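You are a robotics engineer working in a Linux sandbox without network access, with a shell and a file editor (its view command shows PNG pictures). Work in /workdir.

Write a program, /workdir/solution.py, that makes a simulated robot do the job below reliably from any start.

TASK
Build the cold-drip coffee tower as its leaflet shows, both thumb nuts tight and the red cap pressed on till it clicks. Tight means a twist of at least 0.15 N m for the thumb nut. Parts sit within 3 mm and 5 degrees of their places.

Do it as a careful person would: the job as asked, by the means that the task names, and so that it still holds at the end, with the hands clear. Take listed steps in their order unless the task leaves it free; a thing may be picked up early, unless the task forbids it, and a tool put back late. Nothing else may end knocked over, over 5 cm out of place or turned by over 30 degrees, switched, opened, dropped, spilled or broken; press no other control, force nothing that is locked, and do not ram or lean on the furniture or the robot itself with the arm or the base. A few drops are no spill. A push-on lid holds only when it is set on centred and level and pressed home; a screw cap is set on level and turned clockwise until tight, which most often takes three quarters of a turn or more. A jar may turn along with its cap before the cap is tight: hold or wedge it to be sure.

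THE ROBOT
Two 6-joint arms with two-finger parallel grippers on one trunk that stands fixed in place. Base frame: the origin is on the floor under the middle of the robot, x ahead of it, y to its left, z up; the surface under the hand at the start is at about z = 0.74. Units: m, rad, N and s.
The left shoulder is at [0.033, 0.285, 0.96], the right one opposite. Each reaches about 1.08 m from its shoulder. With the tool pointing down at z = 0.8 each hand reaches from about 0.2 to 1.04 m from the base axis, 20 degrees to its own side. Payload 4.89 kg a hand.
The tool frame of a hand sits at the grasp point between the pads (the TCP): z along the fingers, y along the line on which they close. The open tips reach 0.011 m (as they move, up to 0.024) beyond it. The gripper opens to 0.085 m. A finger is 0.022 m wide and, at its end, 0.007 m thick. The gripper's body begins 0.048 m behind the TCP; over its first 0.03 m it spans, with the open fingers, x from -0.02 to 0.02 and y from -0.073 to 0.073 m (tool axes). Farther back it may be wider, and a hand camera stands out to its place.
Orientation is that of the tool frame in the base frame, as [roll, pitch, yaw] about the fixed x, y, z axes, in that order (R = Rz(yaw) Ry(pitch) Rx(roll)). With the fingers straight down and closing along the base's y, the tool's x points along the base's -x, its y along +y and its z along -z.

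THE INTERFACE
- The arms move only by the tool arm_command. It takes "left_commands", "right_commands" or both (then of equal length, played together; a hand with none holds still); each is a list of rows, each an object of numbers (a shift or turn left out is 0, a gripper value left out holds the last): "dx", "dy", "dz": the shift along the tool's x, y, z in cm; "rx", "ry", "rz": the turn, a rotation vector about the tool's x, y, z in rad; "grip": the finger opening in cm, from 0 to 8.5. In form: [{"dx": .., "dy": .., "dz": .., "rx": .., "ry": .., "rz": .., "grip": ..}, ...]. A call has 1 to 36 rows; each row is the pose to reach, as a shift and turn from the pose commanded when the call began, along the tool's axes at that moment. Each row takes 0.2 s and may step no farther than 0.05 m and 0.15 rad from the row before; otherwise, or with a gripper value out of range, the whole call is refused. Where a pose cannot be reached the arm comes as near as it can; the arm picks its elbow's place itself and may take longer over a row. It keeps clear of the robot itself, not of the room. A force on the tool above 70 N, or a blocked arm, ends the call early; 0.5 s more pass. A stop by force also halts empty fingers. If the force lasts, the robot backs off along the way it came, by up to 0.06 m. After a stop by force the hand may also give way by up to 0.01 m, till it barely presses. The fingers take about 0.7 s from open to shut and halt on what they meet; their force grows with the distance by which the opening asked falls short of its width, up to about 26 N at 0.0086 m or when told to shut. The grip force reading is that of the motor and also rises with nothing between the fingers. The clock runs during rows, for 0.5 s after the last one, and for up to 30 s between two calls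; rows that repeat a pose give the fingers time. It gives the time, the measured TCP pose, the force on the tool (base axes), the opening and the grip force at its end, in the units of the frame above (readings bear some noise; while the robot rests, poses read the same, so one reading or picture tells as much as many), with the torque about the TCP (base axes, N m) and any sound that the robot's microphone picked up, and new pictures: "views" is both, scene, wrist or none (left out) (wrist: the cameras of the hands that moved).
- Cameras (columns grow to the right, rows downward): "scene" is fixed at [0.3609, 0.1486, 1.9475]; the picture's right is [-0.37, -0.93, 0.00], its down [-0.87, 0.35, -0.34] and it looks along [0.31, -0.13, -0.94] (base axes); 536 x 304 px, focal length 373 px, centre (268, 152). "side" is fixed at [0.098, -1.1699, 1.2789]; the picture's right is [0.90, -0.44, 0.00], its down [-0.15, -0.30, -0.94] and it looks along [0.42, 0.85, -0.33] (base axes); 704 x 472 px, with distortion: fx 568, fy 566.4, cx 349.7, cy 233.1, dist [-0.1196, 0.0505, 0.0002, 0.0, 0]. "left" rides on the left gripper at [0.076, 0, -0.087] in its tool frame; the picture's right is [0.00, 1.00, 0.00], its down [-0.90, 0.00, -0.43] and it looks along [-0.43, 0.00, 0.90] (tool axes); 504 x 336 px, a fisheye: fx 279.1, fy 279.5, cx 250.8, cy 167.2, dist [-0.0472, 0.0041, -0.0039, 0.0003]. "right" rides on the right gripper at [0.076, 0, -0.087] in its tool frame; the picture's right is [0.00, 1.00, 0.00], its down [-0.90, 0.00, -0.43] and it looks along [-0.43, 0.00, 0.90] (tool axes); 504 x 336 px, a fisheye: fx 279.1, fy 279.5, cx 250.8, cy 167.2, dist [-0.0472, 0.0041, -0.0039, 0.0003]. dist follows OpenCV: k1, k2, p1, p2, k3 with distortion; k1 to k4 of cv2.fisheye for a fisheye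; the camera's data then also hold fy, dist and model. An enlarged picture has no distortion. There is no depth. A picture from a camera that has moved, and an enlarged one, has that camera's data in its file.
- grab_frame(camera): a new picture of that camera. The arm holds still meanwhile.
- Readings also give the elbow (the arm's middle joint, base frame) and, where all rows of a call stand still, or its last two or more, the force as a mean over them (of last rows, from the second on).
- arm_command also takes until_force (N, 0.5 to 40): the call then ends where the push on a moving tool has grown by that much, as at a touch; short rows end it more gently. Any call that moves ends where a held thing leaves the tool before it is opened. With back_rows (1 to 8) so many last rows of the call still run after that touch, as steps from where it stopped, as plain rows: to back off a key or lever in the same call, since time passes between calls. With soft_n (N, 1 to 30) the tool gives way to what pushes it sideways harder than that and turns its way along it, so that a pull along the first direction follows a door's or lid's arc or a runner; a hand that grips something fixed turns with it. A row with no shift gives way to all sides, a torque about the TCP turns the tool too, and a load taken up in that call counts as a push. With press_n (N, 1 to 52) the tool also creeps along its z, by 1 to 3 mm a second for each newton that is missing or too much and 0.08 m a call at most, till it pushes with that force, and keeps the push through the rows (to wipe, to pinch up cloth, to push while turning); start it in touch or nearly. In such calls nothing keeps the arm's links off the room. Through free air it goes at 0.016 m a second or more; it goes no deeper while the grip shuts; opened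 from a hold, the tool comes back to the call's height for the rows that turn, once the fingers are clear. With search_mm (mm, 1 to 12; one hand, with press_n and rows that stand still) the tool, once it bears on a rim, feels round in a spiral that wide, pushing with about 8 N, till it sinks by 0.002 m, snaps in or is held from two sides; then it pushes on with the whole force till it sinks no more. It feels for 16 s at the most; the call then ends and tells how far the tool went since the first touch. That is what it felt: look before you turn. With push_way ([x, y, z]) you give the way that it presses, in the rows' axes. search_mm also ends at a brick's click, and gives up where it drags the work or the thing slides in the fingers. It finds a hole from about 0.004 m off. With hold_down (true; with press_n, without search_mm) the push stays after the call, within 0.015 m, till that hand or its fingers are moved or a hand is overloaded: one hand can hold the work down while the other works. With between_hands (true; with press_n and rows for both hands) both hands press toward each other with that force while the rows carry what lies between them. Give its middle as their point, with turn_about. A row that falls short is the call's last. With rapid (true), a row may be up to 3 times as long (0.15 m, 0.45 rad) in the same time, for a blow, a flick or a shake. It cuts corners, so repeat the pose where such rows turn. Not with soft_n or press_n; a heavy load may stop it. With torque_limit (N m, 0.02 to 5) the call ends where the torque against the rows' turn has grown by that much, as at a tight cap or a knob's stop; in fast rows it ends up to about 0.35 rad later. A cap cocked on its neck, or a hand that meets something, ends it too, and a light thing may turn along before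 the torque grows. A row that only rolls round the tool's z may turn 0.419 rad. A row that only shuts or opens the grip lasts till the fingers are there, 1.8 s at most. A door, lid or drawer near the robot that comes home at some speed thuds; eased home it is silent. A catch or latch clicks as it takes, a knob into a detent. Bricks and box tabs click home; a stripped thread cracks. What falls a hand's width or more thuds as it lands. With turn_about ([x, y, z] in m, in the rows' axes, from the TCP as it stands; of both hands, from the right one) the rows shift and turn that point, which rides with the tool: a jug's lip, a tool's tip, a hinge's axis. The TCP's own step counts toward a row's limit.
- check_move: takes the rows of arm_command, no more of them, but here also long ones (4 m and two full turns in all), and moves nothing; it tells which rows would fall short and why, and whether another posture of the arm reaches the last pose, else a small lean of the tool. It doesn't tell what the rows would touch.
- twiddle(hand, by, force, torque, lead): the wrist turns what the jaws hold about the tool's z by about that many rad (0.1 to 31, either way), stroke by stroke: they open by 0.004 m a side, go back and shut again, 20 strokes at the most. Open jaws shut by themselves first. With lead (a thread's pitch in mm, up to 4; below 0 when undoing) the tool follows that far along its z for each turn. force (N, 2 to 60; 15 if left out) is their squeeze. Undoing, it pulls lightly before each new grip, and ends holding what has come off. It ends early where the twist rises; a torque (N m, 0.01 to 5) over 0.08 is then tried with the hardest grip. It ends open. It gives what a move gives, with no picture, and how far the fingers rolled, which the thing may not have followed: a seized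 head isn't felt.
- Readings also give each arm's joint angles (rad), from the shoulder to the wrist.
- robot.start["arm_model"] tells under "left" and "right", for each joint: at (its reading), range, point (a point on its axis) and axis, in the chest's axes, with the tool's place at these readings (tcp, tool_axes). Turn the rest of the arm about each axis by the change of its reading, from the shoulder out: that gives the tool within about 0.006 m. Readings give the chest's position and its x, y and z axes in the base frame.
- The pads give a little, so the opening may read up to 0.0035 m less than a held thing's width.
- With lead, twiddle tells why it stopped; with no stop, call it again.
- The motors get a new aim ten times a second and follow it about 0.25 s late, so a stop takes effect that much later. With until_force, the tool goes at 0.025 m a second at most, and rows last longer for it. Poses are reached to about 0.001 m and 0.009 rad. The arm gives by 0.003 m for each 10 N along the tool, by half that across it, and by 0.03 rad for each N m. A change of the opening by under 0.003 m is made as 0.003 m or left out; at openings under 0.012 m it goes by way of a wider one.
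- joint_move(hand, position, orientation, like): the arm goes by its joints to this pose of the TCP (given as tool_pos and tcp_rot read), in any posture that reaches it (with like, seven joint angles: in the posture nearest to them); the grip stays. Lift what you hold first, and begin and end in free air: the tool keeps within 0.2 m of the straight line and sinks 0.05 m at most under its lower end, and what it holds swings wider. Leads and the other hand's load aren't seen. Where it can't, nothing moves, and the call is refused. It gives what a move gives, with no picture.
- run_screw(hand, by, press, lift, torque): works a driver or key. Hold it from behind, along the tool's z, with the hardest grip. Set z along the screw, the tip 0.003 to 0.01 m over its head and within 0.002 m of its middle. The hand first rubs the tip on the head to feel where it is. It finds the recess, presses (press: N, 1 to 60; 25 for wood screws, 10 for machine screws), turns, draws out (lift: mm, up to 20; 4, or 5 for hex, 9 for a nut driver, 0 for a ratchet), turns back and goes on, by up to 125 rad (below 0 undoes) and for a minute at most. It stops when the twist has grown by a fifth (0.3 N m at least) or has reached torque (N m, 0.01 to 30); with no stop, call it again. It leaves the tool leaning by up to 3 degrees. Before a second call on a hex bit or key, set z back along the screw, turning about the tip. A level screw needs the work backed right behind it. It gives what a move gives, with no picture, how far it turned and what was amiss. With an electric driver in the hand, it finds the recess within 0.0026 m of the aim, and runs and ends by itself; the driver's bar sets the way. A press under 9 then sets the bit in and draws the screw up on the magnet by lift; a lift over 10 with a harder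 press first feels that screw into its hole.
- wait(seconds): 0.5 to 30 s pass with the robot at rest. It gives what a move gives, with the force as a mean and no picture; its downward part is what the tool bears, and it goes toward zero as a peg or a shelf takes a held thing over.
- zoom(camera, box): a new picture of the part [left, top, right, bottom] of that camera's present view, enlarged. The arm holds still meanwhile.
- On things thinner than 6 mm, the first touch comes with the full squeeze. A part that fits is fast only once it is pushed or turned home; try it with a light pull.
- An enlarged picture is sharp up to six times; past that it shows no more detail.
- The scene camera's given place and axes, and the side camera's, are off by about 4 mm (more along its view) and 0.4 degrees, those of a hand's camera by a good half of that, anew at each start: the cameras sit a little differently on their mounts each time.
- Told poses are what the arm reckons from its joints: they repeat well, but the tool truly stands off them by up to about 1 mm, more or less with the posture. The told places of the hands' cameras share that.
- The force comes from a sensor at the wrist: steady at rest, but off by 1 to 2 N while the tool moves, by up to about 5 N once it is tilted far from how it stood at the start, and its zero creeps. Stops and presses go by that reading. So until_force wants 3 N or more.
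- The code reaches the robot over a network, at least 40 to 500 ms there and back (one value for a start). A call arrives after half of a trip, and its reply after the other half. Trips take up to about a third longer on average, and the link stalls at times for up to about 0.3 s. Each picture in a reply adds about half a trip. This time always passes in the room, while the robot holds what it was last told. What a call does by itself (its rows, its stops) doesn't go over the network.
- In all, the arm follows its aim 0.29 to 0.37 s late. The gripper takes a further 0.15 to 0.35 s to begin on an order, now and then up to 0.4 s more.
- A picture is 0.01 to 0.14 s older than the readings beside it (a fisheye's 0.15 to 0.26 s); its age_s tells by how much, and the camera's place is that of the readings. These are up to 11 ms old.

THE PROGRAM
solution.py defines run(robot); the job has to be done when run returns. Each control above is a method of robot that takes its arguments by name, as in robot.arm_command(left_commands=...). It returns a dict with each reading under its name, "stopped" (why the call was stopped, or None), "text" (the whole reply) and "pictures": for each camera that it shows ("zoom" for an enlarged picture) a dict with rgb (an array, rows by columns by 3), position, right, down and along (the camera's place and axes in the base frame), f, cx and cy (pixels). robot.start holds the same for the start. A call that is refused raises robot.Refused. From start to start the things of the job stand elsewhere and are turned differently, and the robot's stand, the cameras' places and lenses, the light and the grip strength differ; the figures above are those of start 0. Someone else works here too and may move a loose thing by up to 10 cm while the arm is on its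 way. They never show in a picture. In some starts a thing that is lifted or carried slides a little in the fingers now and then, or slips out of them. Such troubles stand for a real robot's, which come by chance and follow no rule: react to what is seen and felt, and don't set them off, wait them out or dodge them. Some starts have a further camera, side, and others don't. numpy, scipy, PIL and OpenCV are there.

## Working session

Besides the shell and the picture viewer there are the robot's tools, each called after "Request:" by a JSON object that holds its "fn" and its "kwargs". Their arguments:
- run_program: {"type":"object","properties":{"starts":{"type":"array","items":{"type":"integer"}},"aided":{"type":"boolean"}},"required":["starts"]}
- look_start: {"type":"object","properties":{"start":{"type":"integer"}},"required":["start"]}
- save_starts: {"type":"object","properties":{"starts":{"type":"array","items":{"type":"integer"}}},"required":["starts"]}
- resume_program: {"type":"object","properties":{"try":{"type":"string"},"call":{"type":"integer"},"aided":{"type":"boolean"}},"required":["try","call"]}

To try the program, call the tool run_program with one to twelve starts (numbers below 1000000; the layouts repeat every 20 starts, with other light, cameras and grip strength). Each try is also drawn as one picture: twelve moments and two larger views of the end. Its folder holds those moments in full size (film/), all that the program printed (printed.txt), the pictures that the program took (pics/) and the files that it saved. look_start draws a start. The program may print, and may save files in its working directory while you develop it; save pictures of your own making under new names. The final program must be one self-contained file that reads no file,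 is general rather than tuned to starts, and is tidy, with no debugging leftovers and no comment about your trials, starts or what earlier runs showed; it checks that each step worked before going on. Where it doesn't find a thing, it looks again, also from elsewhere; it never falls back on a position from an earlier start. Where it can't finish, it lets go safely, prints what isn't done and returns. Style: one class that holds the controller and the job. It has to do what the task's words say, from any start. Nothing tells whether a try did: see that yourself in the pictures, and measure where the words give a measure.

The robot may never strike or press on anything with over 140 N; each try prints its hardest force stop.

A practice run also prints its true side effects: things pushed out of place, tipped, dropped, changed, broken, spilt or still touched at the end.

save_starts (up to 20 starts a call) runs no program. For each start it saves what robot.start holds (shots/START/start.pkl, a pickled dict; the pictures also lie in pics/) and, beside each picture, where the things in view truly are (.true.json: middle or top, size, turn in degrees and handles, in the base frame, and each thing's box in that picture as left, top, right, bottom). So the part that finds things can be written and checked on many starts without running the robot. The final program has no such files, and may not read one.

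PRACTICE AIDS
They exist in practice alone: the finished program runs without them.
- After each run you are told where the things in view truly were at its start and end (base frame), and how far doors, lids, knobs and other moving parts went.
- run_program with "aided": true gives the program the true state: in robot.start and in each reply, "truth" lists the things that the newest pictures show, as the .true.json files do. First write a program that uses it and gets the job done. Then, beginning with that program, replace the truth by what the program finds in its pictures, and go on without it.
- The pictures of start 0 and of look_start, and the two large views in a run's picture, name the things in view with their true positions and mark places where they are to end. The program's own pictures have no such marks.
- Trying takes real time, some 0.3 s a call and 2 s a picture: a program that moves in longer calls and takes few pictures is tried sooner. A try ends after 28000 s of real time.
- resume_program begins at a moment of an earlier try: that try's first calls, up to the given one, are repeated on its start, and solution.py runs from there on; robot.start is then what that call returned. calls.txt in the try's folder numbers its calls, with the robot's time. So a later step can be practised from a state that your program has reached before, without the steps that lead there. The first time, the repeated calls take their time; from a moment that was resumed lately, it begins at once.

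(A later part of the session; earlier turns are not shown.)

```bash
cd /workdir && sed -n 800,1120p core.py
```

```text
        other = max(guesses, key=lambda pose: abs(pose[1, 3] - guesses[0][1, 3]) > 0.3)
        for hand, pose in zip(SIDES, sorted((guesses[0], other), key=lambda pose: -pose[1, 3])):
            tray = Record(kind='tray', pose=pose)
            self.fit(tray, self.showing(chart.views, tray), 0.005, (0.0002, 0.001))
            self.trays.append(tray)
            self.tints[hand] += self.colour([view for view in chart.views if view.hand == hand], tray)

    def solve_mount(self, hand, views, base):
        """Finds how the hand's camera truly sits, from pictures of the base; gives the misfit."""
        marks = np.array([(x, y, 0.022) for x in (-0.08, 0, 0.08) for y in (-0.05, 0.05)])
        seen = []
        for view in views:
            alone = Record(kind='base', pose=base.pose)
            if self.fit(alone, [view], 0.014, (0.005, 0.02)) < 0.5:
                return np.inf
            seen.append(carried(np.linalg.inv(self.camera(view)) @ alone.pose, marks))

        def misfit(values):
            mount, pose = nudged(np.eye(4), values[:6]), nudged(base.pose, values[6:])
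            rays = [carried(np.linalg.inv(view.told @ mount) @ pose, marks) for view in views]
            errors = [(a[:, :2] / a[:, 2:] - b[:, :2] / b[:, 2:]) * a[:, 2:] / 0.0004 for a, b in zip(rays, seen)]
            return np.r_[np.ravel(errors), values / np.r_[[0.003] * 3, [0.005] * 3, 1, 1, 1e-5, 1e-4, 1e-4, 1]]

        best = optimize.least_squares(misfit, np.zeros(12), x_scale=0.001)
        self.mounts[hand], base.pose = nudged(np.eye(4), best.x[:6]), nudged(base.pose, best.x[6:])
        return 0.0004 * np.sqrt(np.mean(best.fun[:-12] ** 2))

    def survey(self, hand, wide=False):
        """Pictures from above of the hand's side of the table and of its middle."""
        self.make_way(hand)
        side, views = SIDES[hand], []
        for number in range(5):
            x = (0.54, 0.83)[number % 2] if wide else (0.66, 0.76)[number % 2]
            self.travel(hand, hand_pose([x, 0.065 + side * 0.14 * (4 - number), 1.08], side * np.pi / 2))
            views += [self.enlarge(hand, [left, 0, left + 196, 196]) for left in (70, 238)]
        return views

    def calibrate(self, hand, base):
        """Looks at the base from four sides to learn how the hand's camera sits."""
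        views = self.circle(hand, [base], ((0.215, 0), (0.095, 0), (0.095, 2.1), (0.095, -2.1)))
        self.rise(hand, 0.08)
        if self.solve_mount(hand, views, base) > 0.0006:
            raise RuntimeError('the base was not seen clearly')

    def base_guesses(self, views):
        return [pose for _, pose in self.guesses(self.chart(views), 'base', rests('base', 0, TABLE + 0.008), 4)]

    def take_stock(self):
        """Finds the base, the trays and the parts, and sets up both cameras on the way."""
        self.trays, self.things = [], []
        self.park('left')
        views = [view for hand in SIDES for view in self.survey(hand)]
        base = Record(kind='base', pose=self.base_guesses(views)[0])
        for hand in reversed(SIDES):
            self.calibrate(hand, base)
        chart = self.chart(views)
        self.things, self.tower = [base], {0: base}
        self.find_trays(chart)
        for kind in self.missing():
            part = self.find(chart, kind, 0, TABLE + (0.009 if 'shelf' in kind else 0.003))
            self.things += [part] * bool(part)

    def pending(self):
        return [step for step in STEPS if step.number not in self.tower]

    def loose(self):
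        """The parts that have been found and are not yet built in."""
        return [thing for thing in self.things if not any(thing is other for other in self.tower.values())]

    def missing(self):
        """The kinds of the parts that are still to be found, the easiest to tell first."""
        kinds = Counter(step.kind for step in self.pending()) - Counter(part.kind for part in self.loose())
        return sorted(kinds.elements(), key=list(COLOURS).index)

    def forget(self, part):
        self.last_seen[part.kind] = part.pose
        self.things = [thing for thing in self.things if thing is not part]

    def examine(self, rivals):
        """Looks closely at a spot, and takes on the one of the rival finds there that fits, if any."""
        part = Record(kind=rivals[0].kind, pose=rivals[0].pose)
        views = self.circle('left' if part.pose[1, 3] > 0.03 else 'right', rivals)
        starts = [rocked(part.kind, rival.pose, *tip) for rival in rivals for tip in TIPS]
        if self.best_fit(part, views, 0.006, (0.004, 0.08), starts) > 0.55:
            self.things.append(part)
            return True
        self.mistakes += rivals
        return False

    def recover(self, chart, kind):
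        """Examines the spots where the chart most suggests a kind of thing, however it lies."""
        finds = [self.find(chart, kind, tilt, TABLE + level) for tilt in tilts(kind) for level in (0.003, 0.018)]
        finds = sorted(filter(None, finds), key=lambda thing: -thing.score)
        for _ in range(2):
            middles = [carried(thing.pose, surface(kind, 5)).mean(0) for thing in finds]
            near = [np.linalg.norm(middle - middles[0]) < 0.035 for middle in middles]
            if not finds or self.examine(list(compress(finds, near))):
                return
            finds = list(compress(finds, np.logical_not(near)))

    def search(self, step):
        """Looks for the parts whose place is not known, in ever more pictures."""
        self.bumps, views = self.bumps[:0], []
        toward = self.last_seen[step.kind][1, 3] if step.kind in self.last_seen else SIDES[step.hand]
        for wide, hand in product((False, True), sorted(SIDES, key=lambda hand: -toward * SIDES[hand])):
            views += self.survey(hand, wide)
            for part in self.loose():
                showing = self.showing(views, part, 0.9)
                if showing and not self.confirm(part, showing, 0.005, (0.001, 0.02)):
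                    self.forget(part)
            for kind in self.missing():
                self.recover(self.chart(views), kind)
            if step.kind not in self.missing():
                return

    def move_tower(self, pose):
        """Takes it that the base, with all that is built on it, has slid to this pose."""
        base = self.tower[0].pose
        change = nudged(base, difference(pose, base) * [1, 1, 0, 0, 0, 1]) @ np.linalg.inv(base)
        for thing in self.tower.values():
            thing.pose = change @ thing.pose

    def follow_tower(self, views):
        """Measures where the tower stands by its base; tells whether the pictures show that."""
        base = self.tower[0]
        before = base.pose
        shown = self.fit(base, views, 0.007, (0.001, 0.003)) > 0.65
        after, base.pose = base.pose, before
        if shown:
            self.move_tower(after)
        return shown

    def find_tower(self, hand):
        """Finds the tower anew, not far from where it stood."""
        before, views = self.tower[0].pose, self.survey(hand)
        known, self.things = self.things, self.loose()
        guesses, self.things = self.base_guesses(views), known
        for pose in guesses:
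            self.move_tower(pose if pose[:3, 0] @ before[:3, 0] > 0 else pose @ turn(z=np.pi))
            if np.linalg.norm(pose[:2, 3] - before[:2, 3]) < 0.2 and self.follow_tower(self.showing(views, self.tower[0])):
                return
        self.move_tower(before)

    def check_tower(self, step):
        """Measures the tower with empty hands; what the step builds on is built again if it is gone."""
        views = self.circle(step.hand, self.tower.values())
        if not self.follow_tower(views):
            self.find_tower(step.hand)
            views = self.circle(step.hand, self.tower.values())
        for number in filter(None, step.on):
            if not self.confirm(self.tower[number], views, 0.005, (0.002, 0.02)):
                self.forget(self.tower.pop(number))

    # ---- Planning ----

    def seat(self, step):
        """Where the step's part belongs, going by the parts that it sits on."""
        along = step.x - np.mean([STEPS[i].x for i in step.on])
        spots = np.array([self.tower[i].pose @ [along, 0, step.z - STEPS[i].z, 1] for i in step.on])
        x, y = spots[0, :2] - spots[-1, :2] if 'shelf' in step.kind else self.tower[0].pose[:2, 0]
        return shift(*spots.mean(0)[:2], TABLE + step.z) @ turn(z=np.arctan2(y, x))

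    def maps(self, part):
        """What a hand that goes for this part should keep above, and how much each matters."""
        heights = self.obstacles(part)
        return [(20, widened(heights, 1)), (3, widened(self.heights(self.trays), 1)), (4, widened(heights, 2)),
                (1.5, widened(heights, 4)), (0.5, widened(heights, 7))]

    def awkwardness(self, hand, poses, opening, maps, lift):
        """What speaks against each tool pose: things in the way, reach up to lift above it, lean, roll."""
        lean, raised = np.arccos(np.clip(-poses[:, 2, 2], -1, 1)), shift(z=lift) @ poses
        arm = arm_state(hand, raised)
        cost = 0.15 * abs(arm.roll) + 30 * np.maximum(0.04 - arm.spare, 0) + 8 * np.maximum(lean - 0.8, 0)
        able = (lean < 1.02) & reachable(hand, poses) & reachable(hand, raised, 0.004)
        if maps:
            points = carried(poses[able], hand_points(round(opening, 3)))
            cells = cells_of(points)
            for weight, heights in maps:
                cost[able] += weight * np.clip((heights[cells] - points[..., 2]).max(-1) / 0.003, 0, 1)
            cost[able] += 20 * (wrist_room(maps[-1][1], hand, poses[able]) < 0)
        return cost + 100 * ~able

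    def placing(self, step, held, opening, maps):
        """The cost of seating a part that is held by this tool pose, and the best turn of the seat."""
        seat = self.seat(step)
        entry = maps[0][1][cells_of(carried(seat, surface(step.kind, 5)))].max() - seat[2, 3]
        poses = seat @ spins(step.kind) @ held
        cost = self.awkwardness(step.hand, poses, opening, maps, entry + 0.02)
        ahead = shift(z=entry + 0.03) @ poses @ shift(x=-0.07)
        cost += 2 * ~reachable(step.hand, ahead) * ('shelf' not in step.kind)
        return cost.min(), spins(step.kind)[cost.argmin()]

    def assigned(self, step):
        """The step with its least cost, given to the other hand if only that one gets at the seat."""
        maps, options = self.maps(None), [Record(**{**vars(step), 'hand': hand}) for hand in SIDES]
        for option in options:
            option.cost = min(grip.cost + self.placing(option, grip.pose, grip.width + 0.005, maps)[0]
                              for grip in grips(step.kind))
        return min(options, key=lambda option: option.cost + 15 * (option.hand != step.hand))

    def stands(self, step, found, maps):
        """Poses between the trays, as upright as the part was found, and how ill each suits the next grip."""
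        left, right = (tray.pose[:2, 3] for tray in self.trays)
        spots = np.array([shift(x + (left[0] + right[0]) / 2, y) for x in np.linspace(-0.11, 0.15, 8)
                          for y in np.linspace(right[1] + 0.18, left[1] - 0.18, 7)])
        turns = np.array([turn(z=heading) for heading in np.linspace(0, 2 * np.pi, 16, endpoint=False)])
        grip, poses, costs = grips(step.kind)[0], [], []
        for rank, tilt in enumerate(tilt for tilt in tilts(step.kind)[:2] if np.cos(tilt) > found[2, 2] - 0.5):
            resting = (spots[:, None] @ turns @ rests(step.kind, tilt, TABLE)[0]).reshape(-1, 4, 4)
            middle = surface(step.kind, 5).mean(0)
            hands = resting @ (hand_pose(middle, 0, tilt - 0.8) @ shift(z=-0.035) if tilt else grip.pose)
            cost = self.awkwardness(step.hand, hands, grip.opening, maps, 0.1).reshape(len(spots), -1)
            cost = (cost if tilt else cost.min(1, keepdims=True) + 0 * cost).ravel() + 7 * rank
            costs.append(cost + 100 * (headroom(widened(maps[-1][1], 7), resting, surface(step.kind, 8)) < -0.002))
            poses.append(resting)
        return Record(poses=np.vstack(poses), costs=np.hstack(costs))

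    def standing(self, hand, held, opening, stands, maps):
        """The cost of putting down a part that is held by this tool pose, and the best stand for it."""
        poses = stands.poses @ held
        likely = np.argsort(stands.costs + self.awkwardness(hand, poses, opening, [], 0.1))[:64]
        cost = stands.costs[likely] + self.awkwardness(hand, poses[likely], opening, maps, 0.1)
        return cost.min(), stands.poses[likely[cost.argmin()]]

    def best_grip(self, hands, part, choices, maps, afterwards):
        """The grip that costs least, counting what afterwards asks for getting rid of the part."""
        best, poses = Record(total=np.inf), part.pose @ spins(part.kind)
        lift = max(TABLE + 0.13 - carried(part.pose, surface(part.kind, 5))[:, 2].min(), 0.03)
        for grip, hand in product(sorted(choices, key=lambda grip: grip.cost), hands):
            if grip.cost < best.total - 0.3:
                cost = grip.cost + self.awkwardness(hand, poses @ grip.pose, grip.opening, maps, lift)
                total = cost.min() + (afterwards(hand, grip) if cost.min() < min(best.total, 100) else 100)
                if total < best.total:
                    best = Record(total=total, hand=hand, part=part, pose=poses[cost.argmin()], grip=grip)
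        return best

    def plan(self, step, part):
        """How to take the part: straight to its seat, or else to a better place on the table."""
        maps = self.maps(part)
        plan = self.best_grip([step.hand], part, grips(part.kind), maps,
                              lambda hand, grip: self.placing(step, grip.pose, grip.width + 0.005, maps)[0])
        plan.direct = True
        if plan.total > step.cost + 15:
            stands = self.stands(step, part.pose, maps)
            detour = self.best_grip(SIDES, part, grips(part.kind) + side_grips(part.kind), maps,
                                    lambda hand, grip: self.standing(hand, grip.pose, grip.opening, stands, maps)[0])
            detour.direct, detour.total = False, detour.total + step.cost + 12
            plan = min(plan, detour, key=lambda option: option.total)
        return plan

    def clarity(self, thing, tool, opening):
        """How well the edges that a hand's camera would see fix the thing in its least sure direction."""
        eye = (tool @ CAMERA)[:3, 3]
        points, ways = self.visible(thing, eye, tool, opening, 3)
        normals = np.cross(ways, points - eye)[(abs(fisheye(tool, points) - [252, 168]) < [240, 158]).all(1)]
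        level = normals[:, :2] / (np.linalg.norm(normals, axis=1)[:, None] + 1e-9)
        return np.linalg.eigvalsh(level.T @ level)[0]

    def outlook(self, hand, goal, things):
        """The tool pose near goal from which the camera sees the things best past the load."""
        heights = widened(self.obstacles(), 7) + 0.02
        points, best, most = self.bulk(hand, self.opening(hand)), goal, 0
        for ahead, aside, above in product((0, 0.04, 0.07, 0.095), (0, 0.06, -0.06, 0.1, -0.1), (0, 0.04)):
            pose = goal @ shift(-ahead, aside)
            pose[2, 3] = goal[2, 3]
            pose = shift(z=above - min(headroom(heights, pose, points), 0)) @ pose
            self.load.part.pose = pose @ self.load.offset
            score = min(self.clarity(thing, pose, self.opening(hand)) for thing in things)
            score *= (1 - 3 * np.hypot(ahead - 0.075, aside) - 2 * above) * reachable(hand, pose)
            if score > most:
                best, most = pose, score
        self.load.part.pose = self.tool(hand) @ self.load.offset
        return best

    # ---- Handling ----

    def look_again(self, hand, part, views):
        """Looks at a loose part once more and refines its pose."""
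        before = part.pose
        views.append(self.look(hand, part))
        if not self.confirm(part, views[-1:], 0.007, (0.002, 0.03), [shift(z=z) @ before for z in (-0.0025, 0.0025)]):
            self.forget(part)
            raise RuntimeError('it is not where it was seen')
        if np.linalg.norm(part.pose[:2, 3] - before[:2, 3]) > 0.003:
            del views[:-1]
        self.confirm(part, views, 0.002, (0.002, 0.05))

    def reach_for(self, plan):
        """Brings the open fingers down beside the part, watching it on the way."""
        hand, part, grip = plan.hand, plan.part, plan.grip
        part.pose, views, points = plan.pose, [], hand_points(round(grip.opening, 3))
        self.make_way(hand)
        self.travel(hand, part.pose @ grip.pose, grip.opening)
        depth = -headroom(widened(self.heights([part]), 6), part.pose @ grip.pose, points)
        for above in (depth + 0.012, 0):
            self.look_again(hand, part, views)
            goal = shift(z=above) @ part.pose @ grip.pose
            over = shift(z=self.tool(hand)[2, 3] - goal[2, 3]) @ goal
            self.move(hand, over)
            if over[2, 3] > goal[2, 3] and self.feel(hand, goal) and self.tool(hand)[2, 3] > goal[2, 3] + 0.003:
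                points = carried(self.tool(hand), points)
                self.bumps = np.vstack([self.bumps, points[points[:, 2] < points[:, 2].min() + 0.006] + [0, 0, 0.002]])
                raise RuntimeError('something is in the way of the fingers')
        self.look_again(hand, part, views)

    def pick(self, plan):
        """Takes the part in the hand."""
        hand, part, grip = plan.hand, plan.part, plan.grip
        self.reach_for(plan)
        self.grip(hand, grip.width - 0.004 if part.kind == 'collar' else 0)
        if abs(self.opening(hand) - grip.width + 0.001) > 0.004:
            self.grip(hand, grip.opening)
            self.forget(part)
            raise RuntimeError('the fingers did not close on it')
        offset = np.linalg.inv(self.tool(hand)) @ part.pose
        self.load = Record(hand=hand, part=part, width=grip.width, offset=offset, skew=np.eye(4),
                           found=part.pose, returnable=plan.direct)
        self.inspect()
        if part.kind == 'collar':
            # The soft collar looks displaced when it is squeezed; only later changes count.
            centred = shift(y=-offset[1, 3]) @ offset
```

```bash
cd /workdir && sed -n 1120,1400p core.py; cat dev_tail.py; cat mk.py; cat lg.sh; cat ov.py; cat drop.py
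```

```text
            centred = shift(y=-offset[1, 3]) @ offset
            self.load.skew, self.load.offset = np.linalg.inv(self.load.offset) @ centred, centred

    def inspect(self):
        """Measures how the part sits in the hand, where it may have slid; tells whether it was seen."""
        load, tool = self.load, self.tool(self.load.hand)
        view, held = self.look(load.hand, load.part), load.offset @ np.linalg.inv(load.skew)
        pads = shift(z=fingertip(load.width) - 0.012)

        def slid(drops, swings):
            return [shift(z=-drop) @ tool @ pads @ turn(y=swing) @ np.linalg.inv(pads) @ held
                    for drop, swing in product(drops, swings)]

        near = slid((0, 0.003, 0.006, 0.01, -0.003, -0.006), [0]) + slid([0], (0.08, -0.08))
        quality = self.best_fit(load.part, [view], 0.005, (0.002, 0.04), near)
        if quality < 0.75:
            far = slid((0, 0.005, 0.01, 0.016), (0, 0.1, -0.1, 0.2, -0.2, 0.35, -0.35))
            quality = self.best_fit(load.part, [view], 0.005, (0.002, 0.04), [load.part.pose, *far])
        if quality > 0.45:
            load.offset = np.linalg.inv(tool) @ load.part.pose @ load.skew
        load.part.pose = tool @ load.offset
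        return quality > 0.45

    def release(self, gap=0.005):
        load, self.load = self.load, None
        self.grip(load.hand, min(load.width + gap, 0.085))

    def put_down(self, step):
        """Sets the part that a hand holds back where it was, or on the table as nearly upright as can be."""
        load, maps = self.load, self.maps(self.load.part)
        held, stand = np.linalg.inv(load.offset), load.found
        back, load.returnable = load.returnable, False
        if not back:
            stand = self.standing(load.hand, held, load.width + 0.014, self.stands(step, load.found, maps), maps)[1]
        self.travel(load.hand, stand @ held)
        self.inspect()
        goal = stand @ np.linalg.inv(load.offset)
        for above in (0.045, 0.035):
            self.move(load.hand, shift(z=above) @ goal)
        self.feel(load.hand, shift(z=-0.01) @ goal, 0.0025)
        if back and self.tool(load.hand)[2, 3] > goal[2, 3] + 0.005:
            raise RuntimeError('it does not go back to its place')
        load.part.pose = settled(step.kind, load.part.pose, carried(stand, surface(step.kind, 5))[:, 2].min())
        self.release(0.016)
        self.rise(load.hand, 0.03)

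    def sight(self, step, spin):
        """Measures what the part is to sit on, looking past the part in the hand."""
        hand, members = step.hand, [self.tower[i] for i in step.on]
        self.travel(hand, self.outlook(hand, self.seat(step) @ spin @ np.linalg.inv(self.load.offset), members))
        if step.on == [0]:
            shown = self.follow_tower([self.look(hand, *members)])
        else:
            shown = all(self.confirm(member, [self.look(hand, member)], 0.004, (0.001, 0.005)) for member in members)
        if not shown:
            self.put_down(step)
            self.check_tower(step)
            raise RuntimeError('its seat was not where it was expected')

    def is_in(self, step, part, lead_in=0.0):
        """Tells whether the part, as last measured, is in its seat or no more than lead_in above it."""
        off = part.pose[:3, 3] - self.seat(step)[:3, 3]
        return np.hypot(*off[:2]) < 0.003 and -0.004 < off[2] < lead_in + 0.003 and part.pose[2, 2] > np.cos(0.07)

    def place(self, step):
        """Lowers the part that the hand holds into its seat, till it is felt to rest there."""
        hand, part = step.hand, self.load.part
        spin = self.placing(step, np.linalg.inv(self.load.offset), self.load.width + 0.005, self.maps(part))[1]

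        def goal(above):
            return shift(z=above) @ self.seat(step) @ spin @ np.linalg.inv(self.load.offset)

        def is_down():
            return part.pose[2, 3] - self.seat(step)[2, 3] < LEAD_INS.get(step.kind, 0) + 0.003

        for attempt in range(3):
            self.sight(step, spin)
            entry = -headroom(self.obstacles(), self.seat(step), surface(part.kind, 4))
            self.travel(hand, goal(entry + 0.02))
            if not self.inspect():
                raise RuntimeError('it has shifted in the fingers')
            for above in (0.008, 0.004):
                self.move(hand, goal(entry + above))
            if not self.feel(hand, goal(-0.006), 0.0025):
                # A lightly held part that meets something slides in the fingers instead.
                self.inspect()
            elif attempt and not is_down():
                self.press(hand, 8, search_mm=4)
                self.feel(hand, shift(z=goal(-0.006)[2, 3] - self.tool(hand)[2, 3]) @ self.tool(hand), 0.0025)
            if is_down():
                return
            self.rise(hand, goal(entry + 0.01)[2, 3] - self.tool(hand)[2, 3])
        raise RuntimeError('it does not go into its seat')

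    def verify(self, step, part):
        """Looks whether the part has stayed in its seat; forgets its place if it is not seen."""
        before = part.pose
        starts = [shift(z=z) @ before for z in (self.seat(step)[2, 3] - before[2, 3], 0.003)]
        self.rise(step.hand, 0.03)
        if not self.confirm(part, [self.look(step.hand, part)], 0.004, (0.002, 0.04), starts):
            starts += [rocked(part.kind, before, *tip) for tip in product((-0.25, 0, 0.25), repeat=2)]
            if not self.confirm(part, self.circle(step.hand, [part]), 0.006, (0.004, 0.08), starts):
                self.forget(part)
                raise RuntimeError('it is no longer in its seat')
        if not self.is_in(step, part):
            raise RuntimeError('it is not fully in its seat')

    def tighten(self, step):
        """Screws down the nut that the fingers hold or flank on its stud."""
        hand, seat = step.hand, self.seat(step)
        centred = hand_pose(seat[:3, 3] + [0, 0, 0.007 + fingertip(0.025)], 0)
        if self.load:
            centred[:2, 3], self.load = (self.tool(hand) @ shift(z=fingertip(0.025)))[:2, 3], None
        centred = centred @ turn(z=-arm_state(hand, centred).roll)

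        def twiddle(by):
            stopped = self.call('twiddle', hand=hand, by=by, lead=1.25, torque=0.25)['stopped']
            self.move(hand, centred, 0.038)
            return 'torque' in str(stopped) or 'too hard' in str(stopped)

        if not any(twiddle(14.0) for _ in range(2)):
            # The thread's drag twists the post in its socket and the nut would clamp it so.
            # Drawing the shelf round the same way meanwhile lets both spring back square.
            aside = shift(*seat[:3, 1] * -np.sign(step.x) * 0.0055) @ centred
            for _ in range(4):
                self.move(hand, centred @ turn(z=-2.6))
                self.grip(hand, 0)
                self.move(hand, aside @ turn(z=-2.6))
                stopped = self.follow(hand, [aside @ turn(z=roll) for roll in np.arange(-2.5, 2.6, 0.1)],
                                      torque_limit=0.2)
                self.move(hand, shift(*centred[:3, 3] - aside[:3, 3]) @ self.tool(hand))
                self.grip(hand, 0.038)
                if stopped:
                    break
            self.move(hand, centred)
            if not any(twiddle(6.0) for _ in range(4)):
                raise RuntimeError('the nut does not get tight')

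    def press_cap(self, step):
        """Starts the cap on the stem if the hand holds it, then presses on its top till it clicks."""
        hand, self.sounds = step.hand, []
        if self.load:
            self.feel(hand, shift(z=-0.012) @ self.tool(hand), 0.002, 12)
            self.release(0.012)
        top = self.tool(hand)
        lowest = [-0.011 * np.clip(top[2, 0] / 0.2, -1, 1), 0, fingertip(0)]
        top[:3, 3] = self.seat(step)[:3, 3] + [0, 0, 0.0172] - top[:3, :3] @ lowest
        self.rise(hand, top[2, 3] + 0.016 - self.tool(hand)[2, 3])
        self.move(hand, shift(z=0.016) @ top)
        self.grip(hand, 0)
        self.feel(hand, shift(z=-0.006) @ top, 0.002)
        for force in (20, 35, 50):
            if not any('snap' in sound or 'click' in sound for sound in self.sounds):
                self.press(hand, force)
        self.rise(hand, 0.02)
        self.grip(hand, 0.04)

    def base_shift(self):
        """The least shift of the base that brings the tower's top as far within reach as it can be."""
        base = self.tower[0]
        crowded = widened(self.obstacles(base), 6) > TABLE
        foot = carried(base.pose, surface('base', 8))
        front = min(foot[:, 0].min(), *(tray.pose[0, 3] - 0.18 for tray in self.trays))
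        tops = [('right', 0.074, 0.32), ('right', -0.074, 0.32), ('right', 0, 0.41), ('left', 0, 0.42)]

        def cost(way):
            blocked = np.array([crowded[cells_of(foot + way * t)].sum() for t in (0, 0.5, 1)])
            if blocked.max() > blocked[0] or foot[:, 0].min() + way[0] < front:
                return np.inf
            spares = [arm_state(hand, hand_pose((base.pose @ [x, 0, z, 1])[:3] + way, 0)).spare for hand, x, z in tops]
            return np.linalg.norm(way) + 5 * np.maximum(0.015 - np.array(spares), 0).sum()

        return min(np.array([(-x, y, 0) for x in range(22) for y in range(-14, 15)]) / 100, key=cost)

    def fetch_base(self):
        """Draws the base nearer by its ring if it stands too far away."""
        base, angles = self.tower[0], np.linspace(0, 2 * np.pi, 24, endpoint=False)
        for _ in range(4):
            way = self.base_shift()
            if np.linalg.norm(way) < 0.015:
                return
            hand, maps = 'left' if base.pose[1, 3] > 0 else 'right', self.maps(base)
            rings = np.array([hand_pose([0, 0, 0.022 + fingertip(0.082)], np.arctan2(-way[0], way[1]) + angle)
                              for angle in angles])
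            cost = sum(self.awkwardness(hand, shift(*base.pose[:3, 3] + way * t) @ rings, 0.082, maps, 0.1)
                       for t in (0, 0.5, 1))
            ring = rings[np.argmin(cost + 12 * abs(np.sin(angles)))]
            self.make_way(hand)
            self.travel(hand, shift(*base.pose[:3, 3]) @ ring, 0.082)
            if self.follow_tower([self.look(hand, base)]):
                self.drag(hand, shift(*base.pose[:3, 3]) @ ring, way)
            if not self.follow_tower([self.look(hand, base)]):
                self.find_tower(hand)

    def drag(self, hand, ring, way):
        """Grips the base's ring, with the hand at this pose, and slides the base along the way."""
        self.move(hand, shift(z=0.03) @ ring)
        self.feel(hand, shift(z=-0.006) @ ring, 0.0025)
        if self.tool(hand)[2, 3] < ring[2, 3] + 0.0025:
            self.rise(hand, 0.0025)
            self.grip(hand, 0)
            start = self.tool(hand)
            self.feel(hand, shift(*way * (1 + 0.004 / np.linalg.norm(way))) @ start, force=25)
            self.move_tower(shift(*self.tool(hand)[:2, 3] - start[:2, 3]) @ self.tower[0].pose)
            self.grip(hand, 0.085)
        self.rise(hand, 0.12)

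    # ---- The job ----

    def fetch(self, step):
        """Takes a part for this step in its hand, setting it upright or nearer first if need be."""
        for _ in range(4):
            if step.kind in self.missing():
                self.search(step)
            plans = [self.plan(step, part) for part in self.loose() if part.kind == step.kind]
            if not plans:
                self.mistakes = []
                raise RuntimeError('it is not to be found')
            plan = min(plans, key=lambda plan: plan.total)
            if plan.total > 100:
                self.forget(plan.part)
                raise RuntimeError('it is out of reach')
            self.pick(plan)
            if plan.direct:
                return plan.part
            self.put_down(step)
        raise RuntimeError('it does not stay upright')

    def mount(self, step):
        """Does one step of the leaflet."""
        if step.kind == 'base':
            return self.take_stock()
        if self.load:
            self.put_down(self.assigned(step))
        if len(self.tower) == 1:
            self.fetch_base()
        step = self.assigned(step)
        part = next((part for part in self.loose() if part.kind == step.kind
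                     and self.is_in(step, part, LEAD_INS.get(step.kind, 0))), None)
        if part:
            self.reach_for(self.best_grip([step.hand], part, grips(part.kind), self.maps(part), lambda *_: 0))
        else:
            part = self.fetch(step)
            self.place(step)
        if step.kind == 'nut':
            self.tighten(step)
        elif step.kind == 'cap':
            self.press_cap(step)
        elif self.load:
            self.release()
        self.verify(step, part)
        self.tower[step.number], self.mistakes, self.bumps = part, [], self.bumps[:0]

    def attempt(self, name, action, *arguments):
        """Runs an action and tells whether it went through."""
        try:
            action(*arguments)
            return True
        except Exception as trouble:
            print(f'{name}: {trouble}')
            return False

    def build(self):
        """Builds as much of the tower as can be built, then lets go and clears the hands."""
        attempts = Counter()
        while self.pending() and attempts[self.pending()[0].number] < 10:
            step = self.pending()[0]
            attempts[step.number] += 1
            self.attempt(step.kind, self.mount, step)
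        if self.pending():
            print('Not done:', ', '.join(step.kind for step in self.pending()))
        for _ in range(3):
            if self.load:
                self.attempt('letting go', self.put_down, self.pending()[0])
        for hand in SIDES:
            if not self.attempt('clearing the hands', self.park, hand):
                self.attempt('clearing the hands', self.rise, hand, 0.05)


def run(robot):
    TowerBuilder(robot).build()


# ---------------- development hooks ----------------
import time as _time, pickle as _pickle, base64 as _b64, zlib as _zlib, traceback as _tb
np.set_printoptions(precision=1, suppress=True, linewidth=220)
_RESUME = None
_STOP = 99
_KEYS = ('mounts', 'tints', 'things', 'tower', 'load', 'trays', 'bumps', 'mistakes', 'last_seen')
_NAMES = {'drip tower base': 'base', 'small carafe': 'carafe', 'drip collar': 'collar', 'amber grounds glass': 'amber glass', 'stone filter': 'filter', 'drip spreader': 'spreader', 'blue water glass': 'blue glass', 'drip valve': 'valve', 'tank lid': 'lid', 'thumb nut': 'nut'}
def _d(a, b):
    d = difference(a, b); return '[%.1f %.1f %.1f|%.1f %.1f %.1f]' % (*(d[:3] * 1e3), *np.degrees(d[3:]))
def _p(a): return '(%.1f %.1f %.1f t%.1f)' % (*(a[:3, 3] * 1e3), np.degrees(np.arccos(np.clip(a[2, 2], -1, 1))))
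class _Stop(BaseException): pass
class Dev(TowerBuilder):
    n = 0; depth = 0; quiet = 0; nov = 0; truth = {}; events = []; tried = 0
    def log(self, *a):
        print('%4d %5.0f ' % (self.n, self.readings.get('time', 0)) + ' ' * self.depth + ' '.join(str(x) for x in a), file=self.f, flush=True)
    def save(self, name):
        _pickle.dump((self.n, {k: getattr(self, k) for k in _KEYS}), open('state_%s.pkl' % name, 'wb'))
    def call(self, control, **k):
        self.n += 1
        try: r = super().call(control, **k); err = None
        except RuntimeError as e: r = self.readings; err = e
        except self.robot.Refused as e: self.log('REFUSED', control, e); raise
        if r.get('truth'): self.truth = r['truth']
        hand = k.get('hand') or ('left' if 'left_commands' in k else 'right')
        if control not in ('zoom', 'grab_frame'):
            t = r['text']; snd = [l for l in t.split('\n') if l.lower().startswith(('sound', 'heard', 'microphone'))]
            if r['stopped'] or control != 'arm_command' or len(k) > 1 or snd:
                self.log('CALL', control, {a: b for a, b in k.items() if 'commands' not in a}, 'stopped=', str(r['stopped']).replace('the force on the tool changed by as much as was asked', 'TOUCH').split(';')[0], _p(self.tool(hand)), 'F', np.array(r[hand + '_wrist_force']), 'T', r[hand + '_torque'], 'w %.1f' % (self.opening(hand) * 1e3), snd or '')
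            if control != 'arm_command' or 'search_mm' in k or 'press_n' in k: self.log('TEXT', ' / '.join(l for l in t.split('\n') if not l.startswith(('left_', 'right_', 'chest', 'time'))))
        if err: raise err
        return r
    def view(self, hand, picture):
        v = super().view(hand, picture); v.rgb = picture['rgb']; v.n = self.n; return v
    def best_fit(self, thing, views, reach, spread, starts):
        self.quiet += 1; q = super().best_fit(thing, views, reach, spread, starts); self.quiet -= 1
        return self.report(thing, views, q, starts[0])
    def fit(self, thing, views, reach, spread):
        before = thing.pose
        return self.report(thing, views, super().fit(thing, views, reach, spread), before)
    def report(self, thing, views, q, before):
        if not self.quiet:
            tr = ''
            c = carried(thing.pose, np.array([[0, 0, surface(thing.kind, 5)[:, 2].max() / 2]]))[0]
            ds = [c - t['centre'] for t in self.truth if _NAMES.get(t['name'], t['name']) == thing.kind and 'centre' in t]
            if ds: tr = 'err %s' % (min(ds, key=np.linalg.norm) * 1e3)
            self.log('fit', thing.kind, [v.n for v in views], 'q%.2f' % q, _d(thing.pose, before), _p(thing.pose), tr)
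            if len(views) == 1:
                v = views[0]; im = np.ascontiguousarray(v.rgb).copy(); eye = self.camera(v)[:3, 3]
                P, _ = self.visible(thing, eye, v.tool, v.opening, max(.8, 9 * np.linalg.norm(thing.pose[:3, 3] - eye) / v.lens[0, 0] / MM))
                if len(P):
                    for u in np.clip(self.project(v, P), -50, 2000): cv2.circle(im, tuple(int(x) for x in u * 16), 12, (0, 255, 0), -1, cv2.LINE_AA, 4)
                cv2.imwrite('ov_%04d_%s.jpg' % (v.n, thing.kind.replace(' ', '')), im[..., ::-1], [cv2.IMWRITE_JPEG_QUALITY, 85])
                self.fits.append(dict(n=v.n, kind=thing.kind, pose=thing.pose, before=before, q=q, hand=v.hand, told=v.told, tool=v.tool, opening=v.opening, mount=self.mounts[v.hand], held=bool(self.load and self.load.part is thing), placed=any(thing is t for t in self.tower.values()), truth=[t for t in self.truth if _NAMES.get(t['name'], t['name']) == thing.kind], lens=v.lens, others=[(t.kind, t.pose) for t in self.things if t is not thing]))
        return q
    def mount(self, step):
        i = step.number
        self.tried = self.tried + 1 if getattr(self, 'last', None) == i else 0; self.last = i
        self.save('%02d' % i + ('_%d' % self.tried if self.tried else ''))
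        if i >= _STOP: raise _Stop
        self.log('=== STEP', i, step.kind, self.tried)
        try: return super().mount(step)
        except Exception as e:
            if not isinstance(e, RuntimeError): self.log(_tb.format_exc()); self.events.append('EXC@%d' % self.n)
            self.log('TROUBLE', str(e).split(';')[0], [f.name for f in _tb.extract_tb(e.__traceback__) if f.name not in ('f', 'mount', 'call')]); raise
    def attempt(self, name, action, *a):
        import io, contextlib
        out = io.StringIO()
        with contextlib.redirect_stdout(out): r = super().attempt(name, action, *a)
        if not r: self.events.append('[%s@%d]' % (out.getvalue().strip().replace(': it ', ':')[:32], self.n))
        return r
def _wrap(name, quiet=False, show=None):
    inner = getattr(Dev, name, None)
    if inner is None: return
    def f(self, *a, **k):
        self.depth += 1; self.quiet += quiet; t0 = _time.process_time()
        try: r = inner(self, *a, **k)
        finally: self.depth -= 1; self.quiet -= quiet
        s = show(self, r, *a) if show else r
        t0 = _time.process_time() - t0
        if name in ('search', 'examine') and self.truth: self.log('TRUTH', [(t['centre'], t.get('tilt')) for t in self.truth if 'centre' in t and _NAMES.get(t['name'], t['name']) == self.pending()[0].kind])
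        if s is not None: self.log(name, '->', s, 'cpu %.0f' % t0 if t0 > 3 else '')
        if r is False or r is np.False_: self.events.append('%s@%d/%d' % (name, len(self.tower), self.n))
        return r
    setattr(Dev, name, f)
_wrap('find', True, lambda s, r, c, k, t, l: (k, round(t, 2), round(l, 3), r and ('%.2f' % r.score, _p(r.pose))))
_wrap('find_trays', True, lambda s, r, c: [_p(t.pose) for t in s.trays])
_wrap('solve_mount', True, lambda s, r, h, v, b: (h, round(r * 1e3, 2), _d(s.mounts[h], np.eye(4)), _p(b.pose)))
_wrap('plan', False, lambda s, r, st, p: 'total %.1f' % r.total + (' %s direct %s cost %.1f grip %s open %.0f heading %.0f' % (r.hand, r.direct, r.grip.cost, _p(r.grip.pose), r.grip.opening * 1e3, np.degrees(np.arctan2(r.pose[1, 0], r.pose[0, 0]))) if r.total < np.inf else ''))
_wrap('base_shift', False, lambda s, r: r * 1e3)
_wrap('outlook', False, lambda s, r, h, g, t: _d(r, g))
_wrap('travel', False, lambda s, r, h, g, *a: _d(s.tool(h), g) if np.hypot(*difference(s.tool(h), g)[:2]) > .004 else None)
_wrap('grip', False, lambda s, r, h, o: '%.1f asked %.1f force %s' % (s.opening(h) * 1e3, o * 1e3, s.readings[h + '_grasp_force']))
_wrap('inspect', False, lambda s, r: (r, s.load and _p(s.load.offset), s.load and np.degrees(s.load.offset[:2, 2])))
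_wrap('place', False, lambda s, r, st: s.load and _d(s.load.part.pose, s.seat(st)))
_wrap('standing', False, lambda s, r, *a: None)
_wrap('put_down', False, lambda s, r, st: [(t.kind, _p(t.pose)) for t in s.loose() if t.kind == st.kind])
_wrap('search', False, lambda s, r, st: [(t.kind, _p(t.pose)) for t in s.loose() if t.kind == st.kind])
_wrap('verify', False, lambda s, r, st, p: _d(p.pose, s.seat(st)))
_wrap('examine', False, lambda s, r, rv: (r, [_p(x.pose) for x in rv], r and _p(s.things[-1].pose)))
_wrap('assigned', False, lambda s, r, st: None if r.hand == st.hand else 'OTHER HAND')
for _n in ('pick', 'follow_tower', 'calibrate', 'take_stock', 'tighten', 'press_cap', 'fetch_base', 'find_tower', 'check_tower'): _wrap(_n)
def run(robot):
    t0 = _time.time(); b = Dev(robot); b.f = open('log.txt', 'w'); b.fits = []; b.events = []
    if _RESUME:
        b.n, state = _pickle.loads(_zlib.decompress(_b64.b64decode(_RESUME))); b.__dict__.update(state)
    try: b.build()
    except _Stop: pass
    except Exception: print(_tb.format_exc()[-600:]); b.log(_tb.format_exc())
    _pickle.dump(b.fits, open('fits.pkl', 'wb')); b.save('end')
    print('steps', len(b.tower), 'real', round(_time.time() - t0), ' '.join(b.events))
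"""mk.py [stop=N] [resume=runs/X/state_NN.pkl] [tail=file]"""
import sys,pickle,base64,zlib
a=dict(x.split('=') for x in sys.argv[1:])
t=open('dev_tail.py').read()
if 'stop' in a: t=t.replace('_STOP = 99','_STOP = '+a['stop'])
if 'resume' in a:
    raw=open(a['resume'],'rb').read(); print('resume at call',pickle.loads(raw)[0])
    t=t.replace('_RESUME = None','_RESUME = '+repr(base64.b64encode(zlib.compress(raw))))
if 'tail' in a: t+=open(a['tail']).read()
src=open('core.py').read()+t; compile(src,'solution.py','exec'); open('solution.py','w').write(src)
#!/bin/bash
# lg.sh RUN from to : condensed log between call numbers
awk -v a=$2 -v b=$3 '$1>=a && $1<=b' runs/$1/log.txt | grep -v "until_force.*stopped= None\|fit .*\[[0-9]*, \|follow_tower -> True\|TEXT" | sed -e "s/CALL arm_command//; s/'until_force'/uf/; s/stopped= stopped in //; s/ T \[[^]]*\]//; s/np.True_/True/; s/np.False_/False/; s/array//; s/  */ /g" | cut -c1-${4:-170}
"""ov.py RUN n1 n2 ... : montage of overlays -> pics/a.png"""
import sys,glob
from PIL import Image,ImageDraw
fs=[f for n in sys.argv[2:] for f in sorted(glob.glob('runs/%s/ov_%04d_*.jpg'%(sys.argv[1],int(n))))]
c=min(len(fs),3); W=480; im=Image.new('RGB',(c*W,W*((len(fs)+c-1)//c)))
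for i,f in enumerate(fs):
    t=Image.open(f); t.thumbnail((W,W)); ImageDraw.Draw(t).text((3,3),f.split('/')[-1],fill=(255,255,0)); im.paste(t,(i%c*W,i//c*W))
im.save('pics/a.png')


import random as _random
_rng = _random.Random()
_P = 0.45
_follow, _pick = Dev.follow, Dev.pick
def _pick2(self, plan):
    _pick(self, plan)
    n = self.pending()[0].number; self.dropped = getattr(self, 'dropped', set())
    if n not in self.dropped and _rng.random() < _P: self.fuse = _rng.randint(3, 16)
    self.dropped.add(n)
def _follow2(self, hand, poses, opening=None, **o):
    fuse = getattr(self, 'fuse', None)
    if fuse is None or not self.load or o: self.fuse = None; return _follow(self, hand, poses, opening, **o)
    if fuse >= len(poses): self.fuse -= len(poses); return _follow(self, hand, poses, opening)
    self.fuse = None; load, self.load = self.load, None
    back, rows = np.linalg.inv(self.tool(hand)), []
    for i, pose in enumerate(poses[:fuse + 4]):
        rows.append(dict(zip(('dx', 'dy', 'dz', 'rx', 'ry', 'rz'), map(float, difference(back @ pose, np.eye(4)) * [100, 100, 100, 1, 1, 1]))))
        if i >= fuse: rows[-1]['grip'] = min(8.5, load.width * 100 + 1.5)
    self.call('arm_command', **{hand + '_commands': rows})
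    load.part.pose = self.tool(hand) @ load.offset; self.forget(load.part); self.log('TESTDROP', load.part.kind, _p(load.part.pose))
    raise RuntimeError('test drop')
Dev.pick, Dev.follow = _pick2, _follow2
```

```bash
cd /workdir && ls runs | tail -20; grep -n "STEP\|TROUBLE" runs/022_start27/log.txt | cut -c1-200 | head -60
```

```text
018_start10
019_start10
020_start23
020_start25
020_start26
020_start29
021_start24
021_start25
021_start28
021_start32
021_start35
021_start36
022_start21
022_start25
022_start27
022_start28
022_start32
022_start33
022_start35
022_start44
1:   0     0 === STEP 0 base 0
22:  62   124 === STEP 1 carafe 0
47:  83   181 === STEP 2 collar 0
70: 106   223 === STEP 3 lower post 0
93: 128   264 === STEP 4 lower post 0
125: 159   323 === STEP 5 dark shelf 0
149: 184   371 === STEP 6 amber glass 0
171: 208   417 === STEP 7 filter 0
201: 243   498 === STEP 8 spreader 0
225: 266   546 === STEP 9 upper post 0
247: 288   590 === STEP 10 upper post 0
250: 291   597 TROUBLE it is not where it was seen ['fetch', 'pick', 'reach_for', 'look_again']
251: 291   597 === STEP 10 upper post 1
300: 327   709 TROUBLE it is out of reach ['fetch']
301: 327   709 === STEP 10 upper post 2
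321: 352   764 TROUBLE it is out of reach ['fetch']
322: 352   764 === STEP 10 upper post 3
342: 377   820 TROUBLE it is out of reach ['fetch']
343: 377   820 === STEP 10 upper post 4
360: 398   864 TROUBLE it is out of reach ['fetch']
361: 398   864 === STEP 10 upper post 5
378: 419   908 TROUBLE it is out of reach ['fetch']
379: 419   908 === STEP 10 upper post 6
396: 440   952 TROUBLE it is out of reach ['fetch']
397: 440   952 === STEP 10 upper post 7
414: 461   996 TROUBLE it is out of reach ['fetch']
415: 461   996 === STEP 10 upper post 8
432: 482  1040 TROUBLE it is out of reach ['fetch']
433: 482  1040 === STEP 10 upper post 9
450: 503  1083 TROUBLE it is out of reach ['fetch']
```

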